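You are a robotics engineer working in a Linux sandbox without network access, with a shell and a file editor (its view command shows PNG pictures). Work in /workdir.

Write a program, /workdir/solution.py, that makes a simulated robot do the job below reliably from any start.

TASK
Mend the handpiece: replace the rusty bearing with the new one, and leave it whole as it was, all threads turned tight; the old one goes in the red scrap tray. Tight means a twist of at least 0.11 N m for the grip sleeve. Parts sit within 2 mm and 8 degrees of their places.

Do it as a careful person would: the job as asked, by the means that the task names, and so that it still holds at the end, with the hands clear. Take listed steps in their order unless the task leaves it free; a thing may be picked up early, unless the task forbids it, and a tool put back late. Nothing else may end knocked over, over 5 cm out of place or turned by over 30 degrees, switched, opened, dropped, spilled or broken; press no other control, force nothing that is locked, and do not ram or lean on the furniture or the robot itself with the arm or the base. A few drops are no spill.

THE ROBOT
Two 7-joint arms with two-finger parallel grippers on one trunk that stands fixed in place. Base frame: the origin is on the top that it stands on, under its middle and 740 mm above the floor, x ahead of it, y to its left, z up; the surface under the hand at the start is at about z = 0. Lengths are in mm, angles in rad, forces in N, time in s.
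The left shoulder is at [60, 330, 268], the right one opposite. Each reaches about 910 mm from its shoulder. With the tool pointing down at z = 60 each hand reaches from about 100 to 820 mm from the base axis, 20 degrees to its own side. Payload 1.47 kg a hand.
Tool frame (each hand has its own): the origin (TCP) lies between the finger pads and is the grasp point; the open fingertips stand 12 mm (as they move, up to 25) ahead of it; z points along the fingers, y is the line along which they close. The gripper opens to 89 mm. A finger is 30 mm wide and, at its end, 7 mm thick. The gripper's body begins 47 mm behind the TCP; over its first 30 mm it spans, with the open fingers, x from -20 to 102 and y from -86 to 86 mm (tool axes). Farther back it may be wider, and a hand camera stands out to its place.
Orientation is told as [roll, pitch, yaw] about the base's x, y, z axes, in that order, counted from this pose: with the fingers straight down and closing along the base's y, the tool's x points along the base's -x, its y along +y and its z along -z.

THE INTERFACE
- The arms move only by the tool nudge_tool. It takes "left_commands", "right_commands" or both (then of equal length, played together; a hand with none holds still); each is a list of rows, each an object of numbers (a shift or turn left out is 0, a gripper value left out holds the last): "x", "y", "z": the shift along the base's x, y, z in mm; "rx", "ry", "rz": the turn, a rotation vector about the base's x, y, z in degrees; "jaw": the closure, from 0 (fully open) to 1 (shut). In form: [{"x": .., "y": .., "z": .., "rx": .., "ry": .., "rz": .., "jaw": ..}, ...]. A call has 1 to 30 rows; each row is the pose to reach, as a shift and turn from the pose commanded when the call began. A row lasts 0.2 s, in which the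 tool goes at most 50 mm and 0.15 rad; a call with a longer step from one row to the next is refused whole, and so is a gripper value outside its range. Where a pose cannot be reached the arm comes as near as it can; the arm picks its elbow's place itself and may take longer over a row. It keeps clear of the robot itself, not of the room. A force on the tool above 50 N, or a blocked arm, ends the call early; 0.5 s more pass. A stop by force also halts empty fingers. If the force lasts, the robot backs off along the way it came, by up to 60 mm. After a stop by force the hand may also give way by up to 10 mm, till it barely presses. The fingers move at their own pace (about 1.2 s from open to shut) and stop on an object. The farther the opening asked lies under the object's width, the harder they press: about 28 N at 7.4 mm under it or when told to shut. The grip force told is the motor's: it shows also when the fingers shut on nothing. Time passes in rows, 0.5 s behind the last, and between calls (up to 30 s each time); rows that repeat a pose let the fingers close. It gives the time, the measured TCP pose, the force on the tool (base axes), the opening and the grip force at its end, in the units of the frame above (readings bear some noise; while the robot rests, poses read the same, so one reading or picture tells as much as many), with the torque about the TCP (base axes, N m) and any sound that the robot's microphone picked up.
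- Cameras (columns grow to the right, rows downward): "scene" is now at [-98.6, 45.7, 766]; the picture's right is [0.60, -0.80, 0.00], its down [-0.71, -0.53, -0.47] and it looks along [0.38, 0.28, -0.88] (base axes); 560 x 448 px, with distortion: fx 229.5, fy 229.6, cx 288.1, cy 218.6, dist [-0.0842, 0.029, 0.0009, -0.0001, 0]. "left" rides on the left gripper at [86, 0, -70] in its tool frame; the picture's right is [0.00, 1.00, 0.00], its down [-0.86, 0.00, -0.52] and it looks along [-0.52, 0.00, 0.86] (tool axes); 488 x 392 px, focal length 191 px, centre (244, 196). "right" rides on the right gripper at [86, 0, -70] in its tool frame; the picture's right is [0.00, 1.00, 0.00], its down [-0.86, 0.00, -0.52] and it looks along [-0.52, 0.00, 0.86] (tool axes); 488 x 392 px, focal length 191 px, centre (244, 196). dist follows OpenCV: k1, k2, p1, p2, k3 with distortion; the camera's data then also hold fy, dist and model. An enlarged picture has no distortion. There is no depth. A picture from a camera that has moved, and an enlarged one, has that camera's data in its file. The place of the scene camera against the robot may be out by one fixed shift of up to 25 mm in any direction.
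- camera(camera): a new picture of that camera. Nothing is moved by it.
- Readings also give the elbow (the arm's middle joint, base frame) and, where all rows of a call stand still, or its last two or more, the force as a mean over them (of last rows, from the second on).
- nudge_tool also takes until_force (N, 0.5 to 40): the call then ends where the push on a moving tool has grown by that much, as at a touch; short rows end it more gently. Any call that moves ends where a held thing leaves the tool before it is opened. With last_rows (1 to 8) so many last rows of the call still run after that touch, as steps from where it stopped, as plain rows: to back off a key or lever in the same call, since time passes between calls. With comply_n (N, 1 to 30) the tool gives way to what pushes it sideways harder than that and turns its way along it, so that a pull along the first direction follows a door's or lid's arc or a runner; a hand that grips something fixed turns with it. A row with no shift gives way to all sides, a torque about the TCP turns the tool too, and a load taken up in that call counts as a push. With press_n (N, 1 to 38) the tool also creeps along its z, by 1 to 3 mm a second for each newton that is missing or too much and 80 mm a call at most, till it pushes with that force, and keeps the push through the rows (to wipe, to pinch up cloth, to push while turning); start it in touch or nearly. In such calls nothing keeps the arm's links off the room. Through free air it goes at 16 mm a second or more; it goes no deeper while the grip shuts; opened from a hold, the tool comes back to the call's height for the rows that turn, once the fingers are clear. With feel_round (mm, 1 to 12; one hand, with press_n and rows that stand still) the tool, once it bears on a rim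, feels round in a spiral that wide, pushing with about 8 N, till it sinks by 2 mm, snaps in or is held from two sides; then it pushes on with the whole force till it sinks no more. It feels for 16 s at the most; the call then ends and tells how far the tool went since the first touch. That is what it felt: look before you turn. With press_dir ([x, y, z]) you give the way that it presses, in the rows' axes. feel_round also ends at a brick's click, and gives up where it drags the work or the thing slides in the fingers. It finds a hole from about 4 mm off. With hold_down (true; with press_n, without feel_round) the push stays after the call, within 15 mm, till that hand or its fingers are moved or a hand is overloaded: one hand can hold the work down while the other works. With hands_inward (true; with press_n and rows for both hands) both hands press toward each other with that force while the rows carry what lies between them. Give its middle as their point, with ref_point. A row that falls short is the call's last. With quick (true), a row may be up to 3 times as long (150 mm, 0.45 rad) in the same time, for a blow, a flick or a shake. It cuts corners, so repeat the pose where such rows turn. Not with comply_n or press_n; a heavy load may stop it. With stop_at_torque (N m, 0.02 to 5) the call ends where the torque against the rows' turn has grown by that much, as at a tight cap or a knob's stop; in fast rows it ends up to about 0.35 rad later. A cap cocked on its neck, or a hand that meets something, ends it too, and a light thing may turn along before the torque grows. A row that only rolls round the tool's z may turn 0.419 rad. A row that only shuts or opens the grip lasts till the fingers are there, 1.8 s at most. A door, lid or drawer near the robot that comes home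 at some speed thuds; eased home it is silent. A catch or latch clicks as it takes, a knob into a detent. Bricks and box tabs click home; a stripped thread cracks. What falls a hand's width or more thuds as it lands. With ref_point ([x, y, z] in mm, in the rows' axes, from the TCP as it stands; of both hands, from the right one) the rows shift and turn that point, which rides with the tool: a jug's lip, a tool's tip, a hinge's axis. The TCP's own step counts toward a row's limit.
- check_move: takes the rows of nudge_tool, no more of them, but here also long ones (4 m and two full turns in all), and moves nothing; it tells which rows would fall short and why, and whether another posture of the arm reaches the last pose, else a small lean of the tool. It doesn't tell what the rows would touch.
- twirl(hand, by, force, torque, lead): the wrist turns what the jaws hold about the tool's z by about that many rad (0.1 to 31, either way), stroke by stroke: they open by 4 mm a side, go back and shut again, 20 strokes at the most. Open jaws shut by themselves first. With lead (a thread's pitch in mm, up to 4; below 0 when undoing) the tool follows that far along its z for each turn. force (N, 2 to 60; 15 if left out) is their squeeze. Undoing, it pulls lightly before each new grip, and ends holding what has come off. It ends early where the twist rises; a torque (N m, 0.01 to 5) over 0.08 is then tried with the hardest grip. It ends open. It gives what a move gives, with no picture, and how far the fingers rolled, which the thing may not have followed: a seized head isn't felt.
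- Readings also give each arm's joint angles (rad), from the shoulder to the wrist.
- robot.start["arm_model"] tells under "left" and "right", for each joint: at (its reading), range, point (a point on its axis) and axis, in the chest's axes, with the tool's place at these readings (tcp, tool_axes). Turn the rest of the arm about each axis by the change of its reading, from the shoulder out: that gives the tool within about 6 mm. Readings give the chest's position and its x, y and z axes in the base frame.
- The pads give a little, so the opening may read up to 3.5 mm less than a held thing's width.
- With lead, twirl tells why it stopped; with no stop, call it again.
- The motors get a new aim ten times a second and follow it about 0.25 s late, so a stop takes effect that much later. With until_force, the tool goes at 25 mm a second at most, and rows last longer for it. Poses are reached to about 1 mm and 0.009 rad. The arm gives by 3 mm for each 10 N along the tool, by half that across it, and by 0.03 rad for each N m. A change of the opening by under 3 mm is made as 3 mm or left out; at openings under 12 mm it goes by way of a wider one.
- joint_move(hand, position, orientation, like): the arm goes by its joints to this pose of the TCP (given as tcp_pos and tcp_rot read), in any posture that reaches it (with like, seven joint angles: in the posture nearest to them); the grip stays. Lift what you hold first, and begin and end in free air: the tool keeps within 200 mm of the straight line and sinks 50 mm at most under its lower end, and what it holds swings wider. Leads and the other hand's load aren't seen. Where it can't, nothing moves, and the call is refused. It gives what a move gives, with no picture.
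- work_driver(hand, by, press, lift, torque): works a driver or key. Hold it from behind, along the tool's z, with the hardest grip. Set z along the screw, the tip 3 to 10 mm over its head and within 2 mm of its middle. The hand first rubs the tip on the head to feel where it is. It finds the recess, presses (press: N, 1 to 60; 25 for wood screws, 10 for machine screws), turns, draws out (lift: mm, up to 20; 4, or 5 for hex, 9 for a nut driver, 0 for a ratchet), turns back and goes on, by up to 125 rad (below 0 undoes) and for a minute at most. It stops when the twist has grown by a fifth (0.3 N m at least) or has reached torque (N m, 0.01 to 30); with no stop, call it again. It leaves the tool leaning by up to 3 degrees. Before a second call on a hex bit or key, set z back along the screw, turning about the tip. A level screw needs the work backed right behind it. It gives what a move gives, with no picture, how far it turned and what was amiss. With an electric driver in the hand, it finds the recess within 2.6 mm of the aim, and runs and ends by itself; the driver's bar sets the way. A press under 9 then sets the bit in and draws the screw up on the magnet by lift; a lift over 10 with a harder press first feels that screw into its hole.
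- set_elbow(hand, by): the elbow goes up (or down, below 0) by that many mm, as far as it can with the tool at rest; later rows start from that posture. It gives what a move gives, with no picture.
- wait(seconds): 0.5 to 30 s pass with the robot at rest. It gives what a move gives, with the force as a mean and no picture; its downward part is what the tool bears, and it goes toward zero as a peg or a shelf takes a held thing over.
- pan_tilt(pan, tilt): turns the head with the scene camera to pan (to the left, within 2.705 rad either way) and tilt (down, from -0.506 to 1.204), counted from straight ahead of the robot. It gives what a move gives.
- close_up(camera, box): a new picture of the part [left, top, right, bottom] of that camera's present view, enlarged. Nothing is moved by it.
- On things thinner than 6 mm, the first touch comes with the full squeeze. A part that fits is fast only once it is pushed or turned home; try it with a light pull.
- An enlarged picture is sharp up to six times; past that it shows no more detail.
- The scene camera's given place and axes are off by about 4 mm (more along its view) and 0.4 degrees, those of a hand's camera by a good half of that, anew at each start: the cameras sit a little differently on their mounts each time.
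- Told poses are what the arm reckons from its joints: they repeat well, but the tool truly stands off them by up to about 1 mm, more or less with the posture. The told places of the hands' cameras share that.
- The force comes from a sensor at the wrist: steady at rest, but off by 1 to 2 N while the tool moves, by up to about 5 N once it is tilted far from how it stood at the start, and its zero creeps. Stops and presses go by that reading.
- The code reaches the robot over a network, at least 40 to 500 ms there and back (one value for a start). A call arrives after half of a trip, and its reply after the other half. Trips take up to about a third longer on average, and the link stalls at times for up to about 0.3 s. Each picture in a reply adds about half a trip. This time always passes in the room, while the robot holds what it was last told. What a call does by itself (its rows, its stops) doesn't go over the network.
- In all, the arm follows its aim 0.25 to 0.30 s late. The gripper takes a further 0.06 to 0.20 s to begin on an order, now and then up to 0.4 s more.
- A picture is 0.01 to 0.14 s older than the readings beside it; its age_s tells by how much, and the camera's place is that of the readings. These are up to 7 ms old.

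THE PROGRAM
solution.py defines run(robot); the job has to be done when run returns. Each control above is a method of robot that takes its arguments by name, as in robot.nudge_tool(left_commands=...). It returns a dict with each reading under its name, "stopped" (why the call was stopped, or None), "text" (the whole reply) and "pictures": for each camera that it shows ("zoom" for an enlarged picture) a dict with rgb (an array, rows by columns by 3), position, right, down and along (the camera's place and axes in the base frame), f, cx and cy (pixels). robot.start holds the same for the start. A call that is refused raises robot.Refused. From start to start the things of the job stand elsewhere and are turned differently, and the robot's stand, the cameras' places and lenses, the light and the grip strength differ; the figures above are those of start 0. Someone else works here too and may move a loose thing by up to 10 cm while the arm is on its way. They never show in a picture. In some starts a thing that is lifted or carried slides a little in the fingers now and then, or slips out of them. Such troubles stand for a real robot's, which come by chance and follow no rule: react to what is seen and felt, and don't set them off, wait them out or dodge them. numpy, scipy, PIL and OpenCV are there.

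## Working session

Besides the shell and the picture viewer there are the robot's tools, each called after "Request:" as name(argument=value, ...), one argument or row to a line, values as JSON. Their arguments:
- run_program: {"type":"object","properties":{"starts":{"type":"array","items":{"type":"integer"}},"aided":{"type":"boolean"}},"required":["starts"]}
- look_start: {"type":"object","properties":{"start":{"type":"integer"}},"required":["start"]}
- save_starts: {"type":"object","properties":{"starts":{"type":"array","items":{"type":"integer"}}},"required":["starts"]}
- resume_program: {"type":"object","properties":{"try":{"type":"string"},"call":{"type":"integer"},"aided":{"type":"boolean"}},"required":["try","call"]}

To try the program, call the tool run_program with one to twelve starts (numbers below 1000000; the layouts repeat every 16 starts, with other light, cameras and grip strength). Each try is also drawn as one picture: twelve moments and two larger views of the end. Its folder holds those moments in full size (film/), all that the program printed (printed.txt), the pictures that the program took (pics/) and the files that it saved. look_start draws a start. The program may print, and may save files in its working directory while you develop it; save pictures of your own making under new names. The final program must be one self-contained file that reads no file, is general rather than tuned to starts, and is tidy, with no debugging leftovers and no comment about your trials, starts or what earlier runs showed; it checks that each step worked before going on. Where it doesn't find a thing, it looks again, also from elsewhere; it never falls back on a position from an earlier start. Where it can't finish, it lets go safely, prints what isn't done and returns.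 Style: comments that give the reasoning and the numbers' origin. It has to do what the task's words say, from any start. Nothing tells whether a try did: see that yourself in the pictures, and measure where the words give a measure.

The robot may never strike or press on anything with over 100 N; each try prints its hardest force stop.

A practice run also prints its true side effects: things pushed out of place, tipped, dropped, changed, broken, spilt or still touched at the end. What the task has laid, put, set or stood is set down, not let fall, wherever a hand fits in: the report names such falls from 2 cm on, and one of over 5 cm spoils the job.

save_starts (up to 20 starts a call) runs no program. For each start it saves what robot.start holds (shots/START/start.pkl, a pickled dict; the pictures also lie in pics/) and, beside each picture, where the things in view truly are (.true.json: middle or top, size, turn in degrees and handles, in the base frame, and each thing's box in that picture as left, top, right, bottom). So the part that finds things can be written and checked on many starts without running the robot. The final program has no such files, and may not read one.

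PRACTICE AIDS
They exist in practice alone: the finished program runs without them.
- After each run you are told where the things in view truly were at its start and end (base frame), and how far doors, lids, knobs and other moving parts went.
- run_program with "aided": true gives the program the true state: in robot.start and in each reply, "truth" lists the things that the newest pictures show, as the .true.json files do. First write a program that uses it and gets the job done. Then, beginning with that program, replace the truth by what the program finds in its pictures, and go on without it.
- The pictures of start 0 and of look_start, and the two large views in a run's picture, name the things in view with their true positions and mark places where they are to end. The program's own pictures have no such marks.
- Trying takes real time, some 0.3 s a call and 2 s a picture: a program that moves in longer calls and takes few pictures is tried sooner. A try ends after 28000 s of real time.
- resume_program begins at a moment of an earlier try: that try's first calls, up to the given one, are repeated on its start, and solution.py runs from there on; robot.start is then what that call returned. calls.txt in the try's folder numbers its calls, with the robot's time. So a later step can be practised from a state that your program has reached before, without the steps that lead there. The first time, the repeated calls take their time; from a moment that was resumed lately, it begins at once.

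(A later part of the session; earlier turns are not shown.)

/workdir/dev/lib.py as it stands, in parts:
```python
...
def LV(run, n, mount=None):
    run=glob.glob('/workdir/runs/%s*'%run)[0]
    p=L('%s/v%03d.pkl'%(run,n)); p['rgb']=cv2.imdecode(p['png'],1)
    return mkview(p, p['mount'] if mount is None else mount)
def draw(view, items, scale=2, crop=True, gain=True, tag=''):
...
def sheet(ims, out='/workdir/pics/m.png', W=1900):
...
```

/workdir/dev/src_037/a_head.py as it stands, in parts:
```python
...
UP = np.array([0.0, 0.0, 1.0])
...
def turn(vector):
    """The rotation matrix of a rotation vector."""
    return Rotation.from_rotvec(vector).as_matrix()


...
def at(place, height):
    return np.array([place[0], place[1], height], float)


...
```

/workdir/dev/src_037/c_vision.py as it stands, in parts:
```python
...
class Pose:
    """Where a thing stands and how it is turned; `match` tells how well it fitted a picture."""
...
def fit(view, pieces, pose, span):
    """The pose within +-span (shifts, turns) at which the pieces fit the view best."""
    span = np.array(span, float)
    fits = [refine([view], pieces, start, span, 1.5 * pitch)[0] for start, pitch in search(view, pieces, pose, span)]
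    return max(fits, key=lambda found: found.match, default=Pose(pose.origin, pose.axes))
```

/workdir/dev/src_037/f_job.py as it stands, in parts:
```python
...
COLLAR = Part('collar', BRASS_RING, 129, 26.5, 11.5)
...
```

Request:
resume_program(
  try="runs/037_start15",
  call=167,
  aided=true,
)

```text
start 15: the program ran to its end; ended at 442 s after 113 calls; force stops 0; side effects: none; picture: runs/038_start15/film.png
truly, at the start (base frame, mm): new bearing middle [191.0, 319.0, 21.0], turned -93.0 degrees; trimming bur middle [265.0, 172.0, 169.0], turned -90.0 degrees; grip sleeve middle [265.0, 172.0, 118.0], turned -90.0 degrees; dust cap middle [265.0, 172.0, 156.0], turned -90.0 degrees; scrap top [351.0, 194.0, 4.0], turned -9.0 degrees
truly, at the end (base frame, mm): new bearing middle [191.0, 319.0, 21.0], turned -93.0 degrees; trimming bur middle [226.0, 294.0, 36.0], turned -92.0 degrees; grip sleeve middle [201.0, 49.0, 32.0], turned -132.0 degrees; dust cap middle [312.0, 292.0, 5.0], turned 82.0 degrees; scrap top [351.0, 194.0, 4.0], turned -9.0 degrees; upper articulator frame middle [403.0, -100.0, 10.0], turned -90.0 degrees; handpiece leaflet middle [584.0, 172.0, 133.0], turned -90.0 degrees; yellow lower cast middle [249.0, -57.0, 17.0], turned -90.0 degrees; red scrap tray middle [351.0, 194.0, 10.0], turned -9.0 degrees; black mounting plate middle [250.0, -152.0, 7.0], turned -90.0 degrees; cross bar middle [435.0, -270.0, 4.0], turned -90.0 degrees; lower articulator frame middle [300.0, -270.0, 14.0], turned -90.0 degrees; articulator leaflet middle [629.0, -270.0, 133.0], turned -90.0 degrees; parts board middle [206.0, 296.0, 13.0], turned -93.0 degrees
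```

```bash
cd /workdir && grep -v "^  l t\|TRUE" runs/038_start15/log.txt | cut -c1-900 | awk '/^REACH/{printf "\n%s", $0; next} /:ok/{printf " %s", $1; next} {printf "\n%s", substr($0,1,(NR==1?900:90))}' | head -90
```

```text
{'stopped': None, 'text': 'left hand would fall short: row 7, 8, 9 (row 7: joint 2, 4 at its end (1 is at the shoulder); short by 1.0 mm and 0.384 rad; no clear posture reaches the last pose from here; it does with the tool turned by [0.0, 0.0, -0.262] rad about the base axes)', 'left hand would fall short': 'row 7, 8, 9 (row 7: joint 2, 4 at its end (1 is at the shoulder); short by 1.0 mm and 0.384 rad; no clear posture reaches the last pose from here; it does with the tool turned by [0.0, 0.0, -0.262] rad about the base axes)', 'truth': [{'name': 'new bearing', 'centre': [191.0, 319.0, 21.0], 'size': [13.0, 12.0, 5.0], 'yaw': -93.0, 'tilt': 0, 'foot_top_z': [18.0, 23.0]}, {'name': 'trimming bur', 'centre': [226.0, 294.0, 36.0], 'size': [6.0, 6.0, 52.0], 'yaw': -92.0, 'tilt': 2, 'foot_top_z': [10.0, 62.0]}, {'name': 'grip sleeve', 'centre': [201.0, 49.0, 32.0], 'size': [25.0, 24.0, 64.0
REACH hp 257  -2.8:ok -2.4:ok -2.0:ok -1.6:ok -1.2:ok -0.8:ok
   -0.4:ase axes)
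   -0.0:ase axes)
   0.4:ase axes) 0.8:ok 1.2:ok 1.6:ok 2.0:ok 2.4:ok 2.8:ok
REACH hp4 180  -2.8:ok -2.4:ok -2.0:ok -1.6:ok -1.2:ok
   -0.8:ast pose)
   -0.4:ase axes)
   -0.0:rom here)
   0.4:ase axes) 0.8:ok 1.2:ok 1.6:ok 2.0:ok 2.4:ok 2.8:ok
REACH hp9 190  -2.8:ok -2.4:ok -2.0:ok -1.6:ok -1.2:ok -0.8:ok
   -0.4:ase axes)
   -0.0:rom here)
   0.4:ase axes) 0.8:ok 1.2:ok
   1.6:ase axes) 2.0:ok 2.4:ok 2.8:ok
REACH b1 358  -2.8:ok -2.4:ok -2.0:ok -1.6:ok -1.2:ok -0.8:ok -0.4:ok -0.0:ok 0.4:ok 0.8:ok 1.2:ok 1.6:ok 2.0:ok 2.4:ok 2.8:ok
REACH b2 296  -2.8:ok -2.4:ok -2.0:ok -1.6:ok -1.2:ok -0.8:ok
   -0.4:ast pose)
   -0.0:ase axes)
   0.4:ast pose) 0.8:ok
   1.2:ase axes)
   1.6:ase axes) 2.0:ok 2.4:ok 2.8:ok
REACH b3 255  -2.8:ok -2.4:ok -2.0:ok -1.6:ok -1.2:ok
   -0.8:ast pose)
   -0.4:ase axes)
   -0.0:ase axes)
   0.4:ast pose) 0.8:ok 1.2:ok 1.6:ok 2.0:ok 2.4:ok 2.8:ok
REACH b4 460  -2.8:ok -2.4:ok -2.0:ok -1.6:ok -1.2:ok -0.8:ok -0.4:ok -0.0:ok 0.4:ok 0.8:ok 1.2:ok 1.6:ok 2.0:ok 2.4:ok 2.8:ok
```

```bash
cd /workdir; grep -B1 "^standing collar.* 0\.57" runs/037_start15/log.txt | head -2; cat > dev/t_lie.py <<'EOF'
from lib import *
import sys
def loose(view, part, place, span, ground=0):
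    shape=part.shape; half=shape.height/2; pieces=[(shape,-half*UP)]
    fits=[fit(view,pieces,Pose(at(place,ground+half)),[span,span,0,0,0,0])]
    for yaw in np.arange(12)*math.pi/6:
        fits.append(fit(view,pieces,Pose(at(place,ground+6),turn(yaw*UP)@turn([0,math.pi/2,0])),[0,span,span,0.27,0,0]))
    return pieces,fits
ims=[]
n57=int(sys.argv[1])
for n,pl in ((117,(446,279)),(123,(446,280)),(129,(448,280)),(n57,(277,275)),(137,(186,275)),(138,(244,325))):
    v=LV('037_start15',n); t=time.time(); pieces,fits=loose(v,COLLAR,np.array(pl,float),9)
    b=max(fits,key=lambda f:f.match); print(n,np.round([f.match for f in fits],2),b.origin.round(1),b.axes[:,2].round(2),round(time.time()-t,1))
    ims.append(draw(v,[(pieces,b)],1.2,crop=False,tag='%d %.2f'%(n,b.match)))
sheet(ims)
EOF
./py dev/t_lie.py $(grep -B1 "^standing collar.* 0\.57" runs/037_start15/log.txt | head -1 | cut -d' ' -f2)
```

```text
view 96
standing collar [276.57, 272.38, 0.0] [-0.53, -2.72, 0.0] 0.57
117 [0.4  0.84 0.6  0.71 0.6  0.35 0.71 0.69 0.41 0.49 0.43 0.47 0.83] [448.5 279.    6. ] [ 0.9  -0.44  0.  ] 1.8
123 [0.45 0.89 0.4  0.38 0.35 0.44 0.77 0.53 0.24 0.56 0.35 0.56 0.88] [448.3 279.8   6. ] [ 0.89 -0.45  0.  ] 1.7
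129 [0.42 0.62 0.27 0.43 0.41 0.31 0.81 0.75 0.31 0.3  0.3  0.32 0.71] [448.7 279.7   6. ] [-0.89  0.45  0.  ] 1.7
96 [0.57 0.43 0.37 0.56 0.56 0.4  0.4  0.41 0.22 0.45 0.45 0.35 0.63] [277.5 263.3   6. ] [ 0.99 -0.15  0.  ] 1.8
137 [0.4  0.23 0.27 0.3  0.32 0.26 0.22 0.25 0.26 0.35 0.32 0.3  0.21] [183.5 274.5   4. ] [0. 0. 1.] 1.7
138 [0.33 0.42 0.47 0.36 0.43 0.33 0.27 0.32 0.43 0.24 0.15 0.17 0.38] [241.2 330.9   6. ] [0.76 0.65 0.  ] 1.7
```

View /workdir/pics/m.png

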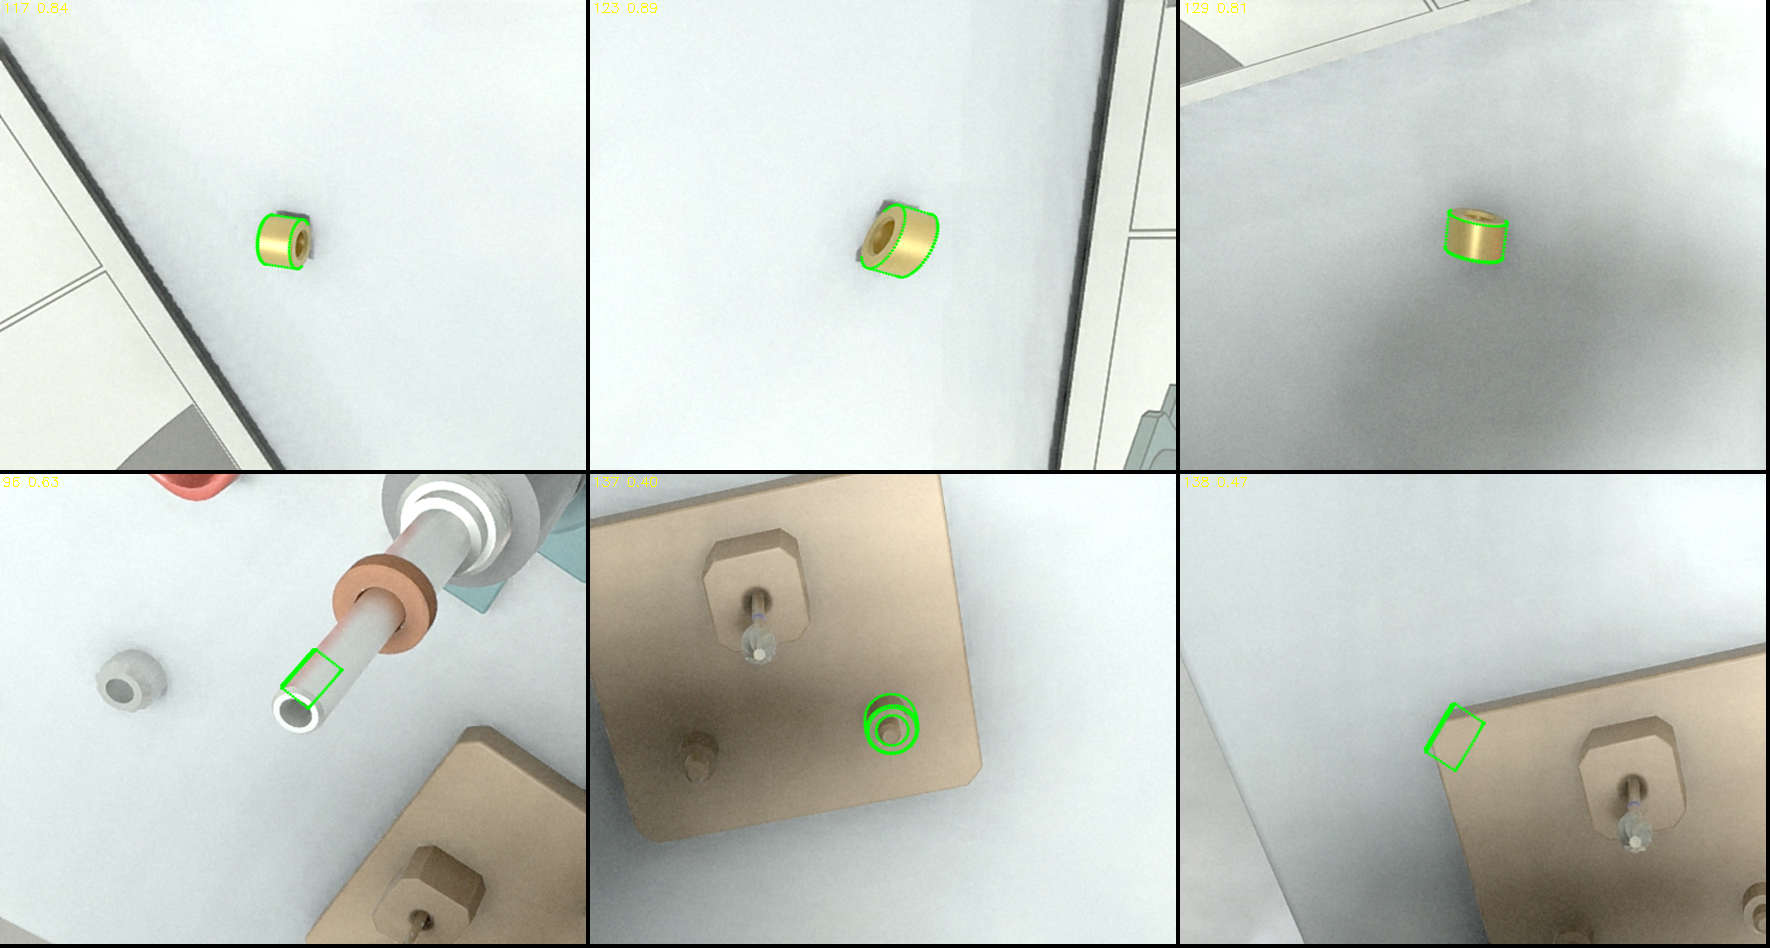

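```bash
cd /workdir; ls; wc -l src/*
```

```text
__pycache__
dev
pics
py
runs
shots
solution.py
src
start0
   50 src/a_head.py
   86 src/b_shapes.py
  205 src/c_vision.py
   79 src/d_plan.py
  170 src/e_arm.py
  271 src/f_job.py
  505 src/g_steps.py
    2 src/z_run.py
 1368 total
```

```bash
cd /workdir; cat src/a_head.py src/b_shapes.py src/c_vision.py
```

```text
"""Replace the rusty bearing of a dental handpiece and put the handpiece together again.

Lengths are in mm, forces in N, angles in rad. Heights count from the bench top.
"""
import itertools
import math

import cv2
import numpy as np
from scipy.optimize import least_squares
from scipy.spatial.transform import Rotation

UP = np.array([0.0, 0.0, 1.0])
FINGERTIP = 25.0    # the fingertips stand this far ahead of the TCP at openings up to 26 mm


class Trouble(Exception):
    """A step could not be done."""


def turn(vector):
    """The rotation matrix of a rotation vector."""
    return Rotation.from_rotvec(vector).as_matrix()


def turn_vector(matrix):
    return Rotation.from_matrix(matrix).as_rotvec()


def wrap(angle):
    return (angle + math.pi) % (2 * math.pi) - math.pi


def unit(vectors):
    return vectors / np.linalg.norm(vectors, axis=-1, keepdims=True)


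def at(place, height):
    return np.array([place[0], place[1], height], float)


def toward(bearing):
    return np.array([math.cos(bearing), math.sin(bearing), 0.0])


def apart(a, b):
    """The distance between two places, seen from above."""
    return math.hypot(a[0] - b[0], a[1] - b[1])


# ------------------------------------------------------------------------------------------------
# Shapes. Each gives the edges that an eye would see, as points and tangents in its own frame.
# The sizes are the parts' own, as measured in enlarged pictures.
# ------------------------------------------------------------------------------------------------

class Turned:
    """A part of revolution that stands on its origin."""

    def __init__(self, outline, bore, circles):
        self.z, self.r = np.array(outline, float).T      # (height, outer radius) from the foot up
        self.bore = bore                                 # radius of the hole through it
        self.circles = circles                           # (height, radius) of its sharp edges
        self.height, self.radius = self.z[-1], self.r.max()

    def above(self, height):
        """The part without what lies under a height."""
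        outline = [(height, np.interp(height, self.z, self.r))] + [p for p in zip(self.z, self.r) if p[0] > height]
        return Turned(outline, self.bore, [circle for circle in self.circles if circle[0] >= height])

    def edges(self, eye):
        points, tangents = [], []
        for z, r in self.circles:
            a = np.linspace(0, 2 * math.pi, int(12 + 8 * r), endpoint=False)
            points.append(np.c_[r * np.cos(a), r * np.sin(a), np.full_like(a, z)])
            tangents.append(np.c_[-np.sin(a), np.cos(a), 0 * a])
        # The outline against the background: where the line of sight grazes the surface.
        z = np.arange(self.z[0] + 0.4, self.height - 0.3, max(0.7, self.height / 45))
        r = np.interp(z, self.z, self.r)
        slope = (np.interp(z + 0.2, self.z, self.r) - np.interp(z - 0.2, self.z, self.r)) / 0.4
        cosine = (r + slope * (eye[2] - z)) / max(math.hypot(eye[0], eye[1]), 1e-3)
        z, r, slope, cosine = (v[np.abs(cosine) < 0.95] for v in (z, r, slope, cosine))
        for side in (-1, 1):
            a = math.atan2(eye[1], eye[0]) + side * np.arccos(cosine)
            points.append(np.c_[r * np.cos(a), r * np.sin(a), z])
            tangents.append(unit(np.c_[slope * np.cos(a), slope * np.sin(a), np.ones_like(a)]))
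        return np.vstack(points), np.vstack(tangents)

    def contains(self, points):
        r = np.hypot(points[..., 0], points[..., 1])
        outer = np.interp(points[..., 2], self.z, self.r, left=0, right=0)
        return (r < outer - 0.12) & (r > self.bore)


class Slab:
    """A block with cut corners that stands on its origin; only its upper rim shows well."""

    def __init__(self, length, width, height, corner):
        self.half, self.height, self.corner = np.array([length, width]) / 2, height, corner

    def edges(self, eye):
        (u, v), c = self.half, self.corner
        ring = np.array([(u, v - c), (u - c, v), (c - u, v), (-u, v - c),
                         (-u, c - v), (c - u, -v), (u - c, -v), (u, c - v)])
        points, tangents = [], []
        for a, b in zip(ring, np.roll(ring, -1, axis=0)):
            count = max(1, round(24 * np.linalg.norm(b - a) / (u + v)))
            for share in (np.arange(count) + 0.5) / count:
                points.append(at(a + share * (b - a), self.height))
                tangents.append(at(unit(b - a), 0))
        return np.array(points), np.array(tangents)

    def contains(self, points):
        flat = np.abs(points[..., :2])
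        return ((flat < self.half - 0.2).all(-1) & (flat.sum(-1) < self.half.sum() - self.corner - 0.2)
                & (points[..., 2] > 0) & (points[..., 2] < self.height - 0.2))


MOTOR = Turned([(50, 13), (86, 13), (86.01, 8.25), (92, 8.25), (92.01, 6.2), (97, 6.2), (97.01, 4.65),
                (124, 4.65)], 0, [(86, 13), (124, 4.65)])
SPINDLE = Turned([(124, 3), (160.5, 3), (161, 2.5)], 0, [(160.5, 3), (161, 2.5), (161, 1.9)])
RUSTY_RING = Turned([(0, 6.1), (0.4, 6.5), (4.6, 6.5), (5, 6.1)], 3.0, [(0.4, 6.5), (5, 6.15), (5, 3.3)])
SEALED_RING = Turned([(0, 6.1), (0.4, 6.5), (4.6, 6.5), (5, 6.1)], 3.0,
                     [(0.4, 6.5), (5, 6.15), (5, 5.55), (5, 4.2)])
BRASS_RING = Turned([(0, 5.6), (0.4, 6), (7.6, 6), (8, 5.6)], 3.1, [(0.4, 6), (7.6, 6), (8, 5.55), (8, 3.7)])
TUBE = Turned([(0, 12.3), (20, 12), (28, 11.5), (40, 10.75), (52, 9.5), (64, 7.0)], 3.2,
              [(0, 12.3), (64, 7.0), (64, 3.4)])
NOSE = Turned([(0, 6.4), (7.6, 6.4), (10, 5.0)], 3.1, [(0.2, 6.4), (10, 5.0), (10, 3.2)])
CUTTER = Turned([(0, 1.175), (39, 1.175), (41, 2.5), (44, 3.2), (47, 3.0), (50, 2.0), (52, 0.5)], 0,
                [(30, 1.175), (32, 1.175)])
PLATE = Slab(83.4, 75.4, 8, 4)
BLOCK = Slab(19.4, 19.4, 26, 3)
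FUNNEL = Turned([(25.9, 0), (26, 0)], 0, [(26, 3.5)])
PEG = Turned([(8, 4.5), (18, 4.5), (18.01, 2.5), (23, 2.5)], 0, [(18, 4.5), (23, 2.5)])
TRAY = Slab(90, 70, 20, 3)


# ------------------------------------------------------------------------------------------------
# Seeing: pictures, and shapes fitted to their edges.
# ------------------------------------------------------------------------------------------------

MOUNT_DOUBT = np.array([2.0] * 3 + [0.003] * 3)    # a hand camera sits about 2 mm and 0.25 degrees off


class View:
    """An enlarged picture of a hand camera, with the tool's pose and the camera's mounting error."""

    def __init__(self, picture, arm):
        self.rgb = np.asarray(picture['rgb'], np.float32)
        self.focal, self.centre = picture['f'], np.array([picture['cx'], picture['cy']]) - 0.5
        # The camera's pose is reckoned from the tool's, as it is the tool that must meet what is seen.
        self.tcp, self.tool, self.opening = arm.tcp, arm.tool, arm.opening
        self.lens, self.lens_axes = arm.lens, arm.lens_axes
        self.remount(arm.mount)
        # The square root evens out the grain between dark and bright places.
        self.tone = cv2.GaussianBlur(np.sqrt(self.rgb + 4), (0, 0), 1.0)
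        gx, gy = (cv2.Sobel(self.tone, cv2.CV_32F, *order) / 8 for order in ((1, 0), (0, 1)))
        power = (gx * gx + gy * gy).sum(-1)
        self.grain = math.sqrt(max(np.median(power), 1e-4))
        # Edge directions as doubled angles, so that dark-to-light and light-to-dark count alike,
        # and scaled by the contrast around, so that faint edges count nearly as much as bold ones.
        self.grainlines = (np.dstack([(gx * gx - gy * gy).sum(-1), 2 * (gx * gy).sum(-1)])
                           / (cv2.GaussianBlur(power, (0, 0), 2.5) + (2.5 * self.grain) ** 2)[..., None])

    def remount(self, mount):
        """Correct the told camera pose by a shift and a turn in the tool's axes."""
        self.eye = self.tcp + self.tool @ (self.lens + mount[:3])
        self.axes = self.tool @ turn(mount[3:]) @ self.lens_axes

    def project(self, points):
        local = (points - self.eye) @ self.axes
        return self.centre + self.focal * local[..., :2] / np.maximum(local[..., 2:], 1)

    def inside(self, pixels, margin=0):
        size = np.array(self.rgb.shape[1::-1])
        return ((pixels >= margin) & (pixels <= size - 1 - margin)).all(-1)

    def in_fingers(self, points):
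        """Whether points lie in the fingers (30 wide, 9 thick at the tip, thicker behind) or their pads."""
        x, y, z = np.moveaxis((points - self.tcp) @ self.tool, -1, 0)
        side = np.abs(y) - self.opening / 2
        return (np.abs(x) < 15) & (z < FINGERTIP) & (side > -0.4) & (side < 9 + 0.5 * (FINGERTIP - z))

    def behind_fingers(self, points):
        """Whether far points lie in the part of the picture that the fingers take up."""
        x, y, z = np.moveaxis((points - self.eye) @ self.tool, -1, 0)
        scale = (FINGERTIP - self.lens[2]) / np.maximum(z, 1)    # to where the rays pass the fingertips
        ahead = self.lens[0] + scale * x - 18
        return (ahead < 0) & (np.abs(scale * y) < self.opening / 2 + 16 - ahead)

    def outline(self, points, tangents):
        """The pixels of edge points and the normals of the edges there."""
        pixels = self.project(points)
        along = unit(self.project(points + 0.05 * tangents) - pixels + 1e-9)
        return pixels, np.c_[-along[:, 1], along[:, 0]]

    def snap(self, pixels, normals, reach):
        """How far along its normal the nearest clear edge lies from each pixel, and how clear it is."""
        steps = np.arange(-reach - 1.5, reach + 1.6, 0.5)
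        along = np.c_[normals[:, 1], -normals[:, 0]]
        line = pixels[:, None] + steps[:, None] * normals[:, None]
        tone = sum(sample(self.tone, line + k * along[:, None]) for k in (-2, 0, 2)) / 3
        slope = np.linalg.norm(tone[:, 2:] - tone[:, :-2], axis=-1)
        middle = slope[:, 1:-1]
        peaks = middle * ((middle >= slope[:, :-2]) & (middle > slope[:, 2:]))
        best = np.argmax(peaks * np.exp(-(steps[2:-2] / reach) ** 2), axis=1)
        rows = np.arange(len(pixels))
        before, top, after = (slope[rows, best + k] for k in (0, 1, 2))
        fine = np.clip((after - before) / np.maximum(2 * (2 * top - before - after), 1e-6), -0.5, 0.5)
        peak = peaks[rows, best]
        return steps[best + 2] + 0.5 * fine, peak ** 2 / (peak ** 2 + (2 * self.grain) ** 2)


def sample(image, pixels):
    pixels = pixels.astype(np.float32)
    return cv2.remap(image, pixels[..., 0], pixels[..., 1], cv2.INTER_LINEAR, borderMode=cv2.BORDER_REPLICATE)


def doubled(normals):
    return np.c_[normals[:, 0] ** 2 - normals[:, 1] ** 2, 2 * normals[:, 0] * normals[:, 1]]


class Pose:
    """Where a thing stands and how it is turned; `match` tells how well it fitted a picture."""

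    def __init__(self, origin, axes=None, match=0.0):
        self.origin = np.array(origin, float)
        self.axes = np.eye(3) if axes is None else axes
        self.match = match

    def __call__(self, points):
        return self.origin + np.asarray(points, float) @ self.axes.T

    def moved(self, step):
        """Shifted along and turned about its own axes."""
        return Pose(self(step[:3]), self.axes @ turn(step[3:]))

    def edges(self, pieces, view):
        """The edges of the pieces that show in the view, in the pieces' own frame."""
        eye = (view.eye - self.origin) @ self.axes
        found = [(shape.edges(eye - offset), offset) for shape, offset in pieces]
        points = np.vstack([p + offset for (p, _), offset in found])
        tangents = np.vstack([t for (_, t), _ in found])
        rays = points + np.geomspace(0.3, 300, 110)[:, None, None] * unit(eye - points)
        hidden = [shape.contains(rays - offset) for shape, offset in pieces] + [view.in_fingers(self(rays))]
        shown = ~np.any(hidden, axis=(0, 1)) & view.inside(view.project(self(points)), 4)
        return points[shown], tangents[shown]

    def outline(self, edges, view):
        return view.outline(self(edges[0]), edges[1] @ self.axes.T)


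def agreement(view, pieces, pose):
    """The share of the pieces' outline that runs along edges of the picture: 0 by chance, 1 at best."""
    pixels, normals = pose.outline(pose.edges(pieces, view), view)
    if len(pixels) < 20:
        return 0.0
    lines = sample(view.grainlines, pixels[None])[0]
    return float(np.clip((lines * doubled(normals)).sum(-1), -1, 1).mean())


def search(view, pieces, pose, span, keep=4):
    """The likeliest poses within +-span (shifts, turns) of a pose, by trying a lattice of them."""
    edges = pose.edges(pieces, view)
    if len(edges[0]) < 20:
        return []
    edges = tuple(e[::1 + len(e) // 250] for e in edges)
    pixels = view.project(pose(edges[0]))
    # The lattice is as fine in pixels along each free direction, with about 8000 points at most.
    travel = np.array([np.linalg.norm(view.project(pose.moved(step)(edges[0])) - pixels, axis=1).mean()
                       for step in np.diag(span)])
    pitch = 2.0
    while np.prod(2 * np.ceil(travel / pitch - 1e-6) + 1) > 8000:
        pitch *= 1.15
    ticks = [np.linspace(-s, s, 2 * int(np.ceil(t / pitch - 1e-6)) + 1) for s, t in zip(span, travel)]
    shifts = np.array(list(itertools.product(*ticks[:3])))
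    lines = cv2.GaussianBlur(view.grainlines, (0, 0), 0.5 * pitch)
    steps, scores = [], []
    for rotation in itertools.product(*ticks[3:]):
        turned = pose.moved(np.r_[0, 0, 0, rotation])
        normals = turned.outline(edges, view)[1]
        tried = view.project(turned(edges[0]) + (shifts @ pose.axes.T)[:, None])
        scores.append((sample(lines, tried) * doubled(normals)).sum((1, 2)))
        steps.append(np.c_[shifts, np.tile(rotation, (len(shifts), 1))])
    steps, scores = np.vstack(steps), np.concatenate(scores)
    cells = steps * travel / np.maximum(span, 1e-9) / pitch
    found = []
    while len(found) < keep and np.isfinite(scores).any():
        best = np.argmax(scores)
        found.append((pose.moved(steps[best]), pitch))
        scores[np.abs(cells - cells[best]).max(1) < 2.5] = -np.inf
    return found


def refine(views, pieces, pose, sigma, reach, mount=None):
    """Draw a pose onto the edges near its outline; sigma is its doubt (0 holds a direction fixed).

    Given a guess at the camera's mounting error, that is solved for too and returned with the pose.
    """
    sigma = np.r_[sigma, MOUNT_DOUBT * (mount is not None)]
    free = sigma > 0
    state = np.zeros(12)

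    def apply(values):
        state[free] = values * sigma[free]
        if mount is not None:
            for view in views:
                view.remount(state[6:])
        return pose.moved(state[:6])

    def misfit(values):
        now = apply(values)
        gaps = [((view.project(now(points)) - goals) * normals).sum(1) * weights
                for view, points, goals, normals, weights in pairs]
        return np.r_[np.concatenate(gaps), values]

    values = np.r_[np.zeros(6), np.zeros(6) if mount is None else mount / MOUNT_DOUBT][free]
    for window in (reach, max(reach / 2, 2.5), 2.5, 2.0, 2.0):
        now, pairs = apply(values), []
        for view in views:
            edges = now.edges(pieces, view)
            if len(edges[0]) >= 20:
                pixels, normals = now.outline(edges, view)
                gap, clear = view.snap(pixels, normals, window)
                # Far edges are likely other things' edges. Neighbouring points err alike, so each
                # counts as good to only about 3 px.
                weights = clear / np.hypot(1, 2 * gap / window) / 3
                pairs.append((view, edges[0], pixels + gap[:, None] * normals, normals, weights))
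        if pairs:
            values = least_squares(misfit, values, method='lm', max_nfev=40).x
    result = apply(values)
    result.match = float(np.mean([agreement(view, pieces, result) for view in views]))
    return result, state[6:]


def fit(view, pieces, pose, span):
    """The pose within +-span (shifts, turns) at which the pieces fit the view best."""
    span = np.array(span, float)
    fits = [refine([view], pieces, start, span, 1.5 * pitch)[0] for start, pitch in search(view, pieces, pose, span)]
    return max(fits, key=lambda found: found.match, default=Pose(pose.origin, pose.axes))
```

```bash
cd /workdir; cat src/d_plan.py src/e_arm.py
```

```text
class Plan:
    """A view laid out flat as a plan of the bench, 2 mm a cell, in colours relative to the bench's grey."""

    CELL = 2.0
    # Hue (the angle in the plane of log R/G and log B/G), least strength of colour, length, width.
    LOOKS = {'holder': (math.radians(180), 0.10, 60, 60),
             'board': (math.radians(-52), 0.25, 84, 76),
             'tray': (math.radians(0), 0.45, 90, 70)}

    def __init__(self, view, centre, half, height=8):
        ticks = np.arange(-half, half + 1, self.CELL)
        self.places = np.dstack(np.meshgrid(centre[0] + ticks, centre[1] + ticks, indexing='ij'))
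        ground = np.dstack([self.places, np.full(self.places.shape[:2], height)])
        pixels = view.project(ground)
        self.seen, self.hidden = view.inside(pixels), view.behind_fingers(ground)
        logs = np.log(cv2.GaussianBlur(sample(view.rgb, pixels), (0, 0), 1.0) + 4)
        fine = logs - cv2.GaussianBlur(logs, (0, 0), 1.5)
        self.detail = np.sqrt(cv2.GaussianBlur((fine ** 2).mean(-1), (0, 0), 1.5))
        self.light = logs.mean(-1)
        # The bench is the brightest large thing in view, so the brighter cells give its grey.
        bright = self.seen & (self.light >= np.percentile(self.light[self.seen], 55))
        colour = logs[..., [0, 2]] - logs[..., 1:2]
        colour -= np.median(colour[bright], axis=0)
        self.light -= np.median(self.light[bright])
        self.hue, self.strength = np.arctan2(colour[..., 1], colour[..., 0]), np.linalg.norm(colour, axis=-1)
        self.tint = np.linalg.norm(cv2.GaussianBlur(colour, (0, 0), 2.5), axis=-1)

    def find(self, name, count=1):
        """The best places for a rectangle of the thing's colour and size with other colours around it."""
        hue, strength, length, width = self.LOOKS[name]
        like = (np.exp(-(wrap(self.hue - hue) / 0.35) ** 2) * np.minimum(self.strength / strength, 1) ** 2
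                * self.seen * (self.light > -2.2)).astype(np.float32)
        x, y = np.meshgrid(*[np.arange(-36, 37) * self.CELL] * 2, indexing='ij')
        yaws, scores = np.radians(np.arange(0, 180, 7.5)), []
        for c, s in zip(np.cos(yaws), np.sin(yaws)):
            outside = np.maximum(np.abs(c * x + s * y) - length / 2, np.abs(c * y - s * x) - width / 2)
            body, rim = outside < 0, (outside > 2) & (outside < 14)
            scores.append(cv2.filter2D(like, -1, body / body.sum() - rim / rim.sum(), borderType=cv2.BORDER_CONSTANT))
        score, yaw, found = np.max(scores, axis=0), yaws[np.argmax(scores, axis=0)], []
        for _ in range(count):
            cell = np.unravel_index(score.argmax(), score.shape)
            found.append(Pose(at(self.places[cell], 0), turn(yaw[cell] * UP), float(score[cell])))
            score[self.gap_to(self.places[cell]) < length] = -1
        return found

    def gap_to(self, place):
        return np.linalg.norm(self.places - place[:2], axis=-1)

    def value_at(self, cells, points):
        index = np.round((points[:, :2] - self.places[0, 0]) / self.CELL).astype(int)
        return cells[tuple(np.clip(index, 0, len(cells) - 1).T)]

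    def clearance(self, free):
        """How far each cell lies from the nearest one that is not free."""
        return cv2.distanceTransform(np.pad(free, 1).astype(np.uint8), cv2.DIST_L2, 5)[1:-1, 1:-1] * self.CELL

    def bench(self, place):
        """The clearance on the bare bench around a place. The floor and the leaflet are as grey as the
        bench, so the faintest edge counts, and only what hangs together with the place."""
        faintest = 0.004 + 1.5 * np.percentile(self.detail[self.seen], 20)
        clear = self.clearance(self.seen & (self.tint < 0.06) & (self.light > -1.4) & (self.detail < faintest))
        patches = cv2.connectedComponents((clear > 25).astype(np.uint8))[1]
        return clear * np.isin(patches, patches[(self.gap_to(place) < 140) & (patches > 0)])

    def things(self):
        """The cells that show a thing: colour or sharp edges. The hand's own shadow has neither."""
        return self.seen & ~self.hidden & ((self.tint > 0.15) | (self.detail > 0.025))

    def specks(self, count):
        """The places of small things, those that stand alone first."""
        detail = np.minimum(self.detail, 0.04)
        score = (cv2.GaussianBlur(detail, (0, 0), 2) - cv2.GaussianBlur(detail, (0, 0), 8)) * self.things()
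        found = []
        while len(found) < count and score.max() > 0.004:
            found.append(at(self.places[np.unravel_index(score.argmax(), score.shape)], 0))
            score[self.gap_to(found[-1]) < 18] = 0
        return found


# ------------------------------------------------------------------------------------------------
# Moving: one arm, with its hand and its camera.
# ------------------------------------------------------------------------------------------------

TOOL_DOWN = np.diag([-1.0, 1.0, -1.0])    # the tool's axes at roll, pitch and yaw 0
FULL_OPENING = 88.7
TCP = np.zeros(3)


def facing(bearing, lean=0.0):
    """The tool's axes with the camera's side toward a bearing, and the wrist leaning over to that side.

    Such a lean keeps the pads vertical, so they can still take an upright part.
    """
    return turn((bearing - math.pi) * UP) @ TOOL_DOWN @ turn([0, -lean, 0])


def bearing_of(tool):
    return math.atan2(tool[0, 1], -tool[1, 1])


def lean_of(tool):
    return math.atan2(-tool[2, 0], -tool[2, 2])


class Arm:
    def __init__(self, robot, side):
        self.robot, self.side = robot, side
        self.sign = 1 if side == 'left' else -1
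        self.shoulder = np.array(robot.start['arm_model'][side]['point'][0]) + robot.start['chest position']
        self.mount = np.zeros(6)    # the camera's mounting error: shift and turn in the tool's axes
        self.read(robot.start)
        self.forget_aim()
        picture = robot.start['pictures'][side]
        self.frame, self.focal = np.array(np.shape(picture['rgb'])[1::-1], float), picture['f']
        self.lens = (picture['position'] - self.tcp) @ self.tool
        self.lens_axes = self.tool.T @ np.array([picture['right'], picture['down'], picture['along']]).T

    def call(self, control, **arguments):
        try:
            return getattr(self.robot, control)(**arguments)
        except self.robot.Refused as refusal:
            raise Trouble('%s was refused: %s' % (control, refusal)) from None

    def read(self, reply):
        self.reply = reply
        self.tcp = np.array(reply[self.side + '_tcp_pos'], float)
        self.tool = Rotation.from_euler('xyz', reply[self.side + '_tcp_rot']).as_matrix() @ TOOL_DOWN
        self.force = np.array(reply[self.side + '_force'], float)
        self.opening = reply[self.side + '_opening']
        self.joints = reply[self.side + '_joint angles']
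        self.twist = reply[self.side + '_wrist_torque'][2]
        self.still = False
        return reply

    def heard(self, sound):
        return sound in str(self.reply.get('heard'))

    def forget_aim(self):
        """Rows count from the commanded pose, which is not told; start again from the reading."""
        self.aim, self.aim_tool, self.trust = self.tcp.copy(), self.tool.copy(), 1

    def do(self, control, **arguments):
        """Call one of the robot's own routines for this hand."""
        reply = self.read(self.call(control, hand=self.side, **arguments))
        self.forget_aim()
        return reply

    def play(self, poses, opening=None, loaded=False, **options):
        """Go through poses [(place, axes), ...], one a row. Returns whether the last was reached."""
        rows = []
        for place, tool in poses:
            numbers = np.r_[place - self.aim, np.degrees(turn_vector(tool @ self.aim_tool.T))]
            rows.append(dict(zip(('x', 'y', 'z', 'rx', 'ry', 'rz'), numbers.tolist())))
            if opening is not None:
                rows[-1]['jaw'] = min(max(1 - opening / FULL_OPENING, 0.0), 1.0)
        reply = self.read(self.call('nudge_tool', **{self.side + '_commands': rows}, **options))
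        if reply['stopped'] or 'out of reach' in reply['text']:
            self.forget_aim()
            return False
        self.aim, self.aim_tool = np.array(poses[-1][0], float), poses[-1][1]
        self.still = len(rows) > 1 and rows[-1] == rows[-2]
        if not loaded:
            # The joints land up to 0.4 mm off their aim, differently each time: average that out.
            # More than that in free air means that the aim was lost track of.
            self.trust = min(self.trust + 1, 5) if np.linalg.norm(self.tcp - self.aim) < 0.9 else 1
            self.aim += (self.tcp - self.aim) / self.trust
            self.aim_tool = turn(turn_vector(self.tool @ self.aim_tool.T) / self.trust) @ self.aim_tool
        return True

    def move(self, place, tool=None, point=TCP, step=30.0, rest=0, **options):
        """Take a point of the tool straight to a place, `step` mm a row, and stay for `rest` rows.

        Returns whether it got there.
        """
        tool = self.aim_tool if tool is None else tool
        while True:
            start = self.aim + self.aim_tool @ point
            shift, twist = place - start, turn_vector(tool @ self.aim_tool.T)
            count = math.ceil(max(np.linalg.norm(shift) / step, np.linalg.norm(twist) / 0.14, 1))
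            shares = np.arange(1, min(count, 30 - rest) + 1) / count
            tools = [turn(share * twist) @ self.aim_tool for share in shares]
            poses = [(start + share * shift - axes @ point, axes) for share, axes in zip(shares, tools)]
            reached = self.play(poses + poses[-1:] * rest, **options)
            if not reached or len(poses) == count:
                return reached

    def settle(self, place, tool=None, point=TCP):
        """Go to a pose in free air, again if need be, till the reading agrees with it."""
        tool = self.aim_tool if tool is None else tool
        for _ in range(4):
            if not self.move(place, tool, point, rest=1):
                raise Trouble('the hand was stopped on its way to %s' % np.round(place))
            if np.linalg.norm(self.tcp + self.tool @ point - place) < 0.45:
                break

    def polar(self, place):
        """The azimuth and the distance of a place from the shoulder."""
        return math.atan2(place[1] - self.shoulder[1], place[0] - self.shoulder[0]), apart(place, self.shoulder)

    def strain(self, place, tool):
        """How far the wrist, 320 mm behind the TCP, would stand outside the ring that it can reach."""
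        distance = self.polar(place - 320 * tool[:, 2])[1]
        nearest = np.interp(place[2], [30, 70, 140], [200, 170, 148])    # by check_move, with 10 mm to spare
        return max(nearest - distance, distance - 680, 0)

    def swing(self, place, tool, **options):
        """Go to a pose on an arc about the shoulder. So the hand never nears the arm's own base,
        and the wrist never rolls through its end stop, where the camera faces the shoulder."""
        def state(point, axes):
            azimuth, distance = self.polar(point)
            return np.array([azimuth, distance, point[2], wrap(bearing_of(axes) - azimuth), lean_of(axes)])

        start, end = state(self.aim, self.aim_tool), state(place, tool)
        start[3] = self.sign * self.joints[6] + wrap(start[3] - self.sign * self.joints[6])
        change = end - start
        length = np.linalg.norm([change[0] * max(start[1], end[1]), change[1], change[2]])
        count = math.ceil(max(length / 35, math.hypot(change[0] + change[3], change[4]) / 0.125, 1))
        poses = []
        for share in np.arange(1, count + 1) / count:
            azimuth, distance, height, roll, lean = start + share * change
            poses.append((at(self.shoulder + distance * toward(azimuth), height), facing(azimuth + roll, lean)))
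        if not all(self.play(poses[k:k + 30], **options) for k in range(0, count, 30)):
            raise Trouble('the hand was stopped on its way to %s' % np.round(place))

    def jump(self, place, bearing, lean=0.0):
        """Go by the joints to a pose high up, into the plain posture with the elbow on top."""
        azimuth = self.polar(place)[0]
        self.do('joint_move', position=[float(v) for v in place],
                orientation=Rotation.from_matrix(facing(bearing, lean) @ TOOL_DOWN).as_euler('xyz').tolist(),
                like=[-self.sign * azimuth, 0, 0, 1.5, 0, 1.6, self.sign * wrap(bearing - azimuth)])

    def fingers(self, opening):
        self.play([(self.aim, self.aim_tool)], opening, loaded=True)
        self.still = True

    def look(self, point=None, radius=None):
        """A picture of what lies within a radius of a point, or of all that the camera sees."""
        if not self.still:
            self.move(self.aim, rest=1, loaded=True)    # the arm takes a moment to come to rest
        low, high = np.zeros(2), self.frame
        if point is not None:
            x, y, depth = ((point - self.tcp) @ self.tool - self.lens - self.mount[:3]) @ self.lens_axes
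            scale = self.focal / max(depth, 20)
            half = self.frame * np.clip(scale * radius / self.frame[1], 1 / 12, 1 / 2)    # sharp up to 6 times
            low = np.clip(self.frame / 2 + scale * np.array([x, y]) - half, 0, self.frame - 2 * half)
            high = np.minimum(low + 2 * half, self.frame)
        return View(self.call('close_up', camera=self.side, box=np.r_[low, high].tolist())['pictures']['zoom'], self)
```

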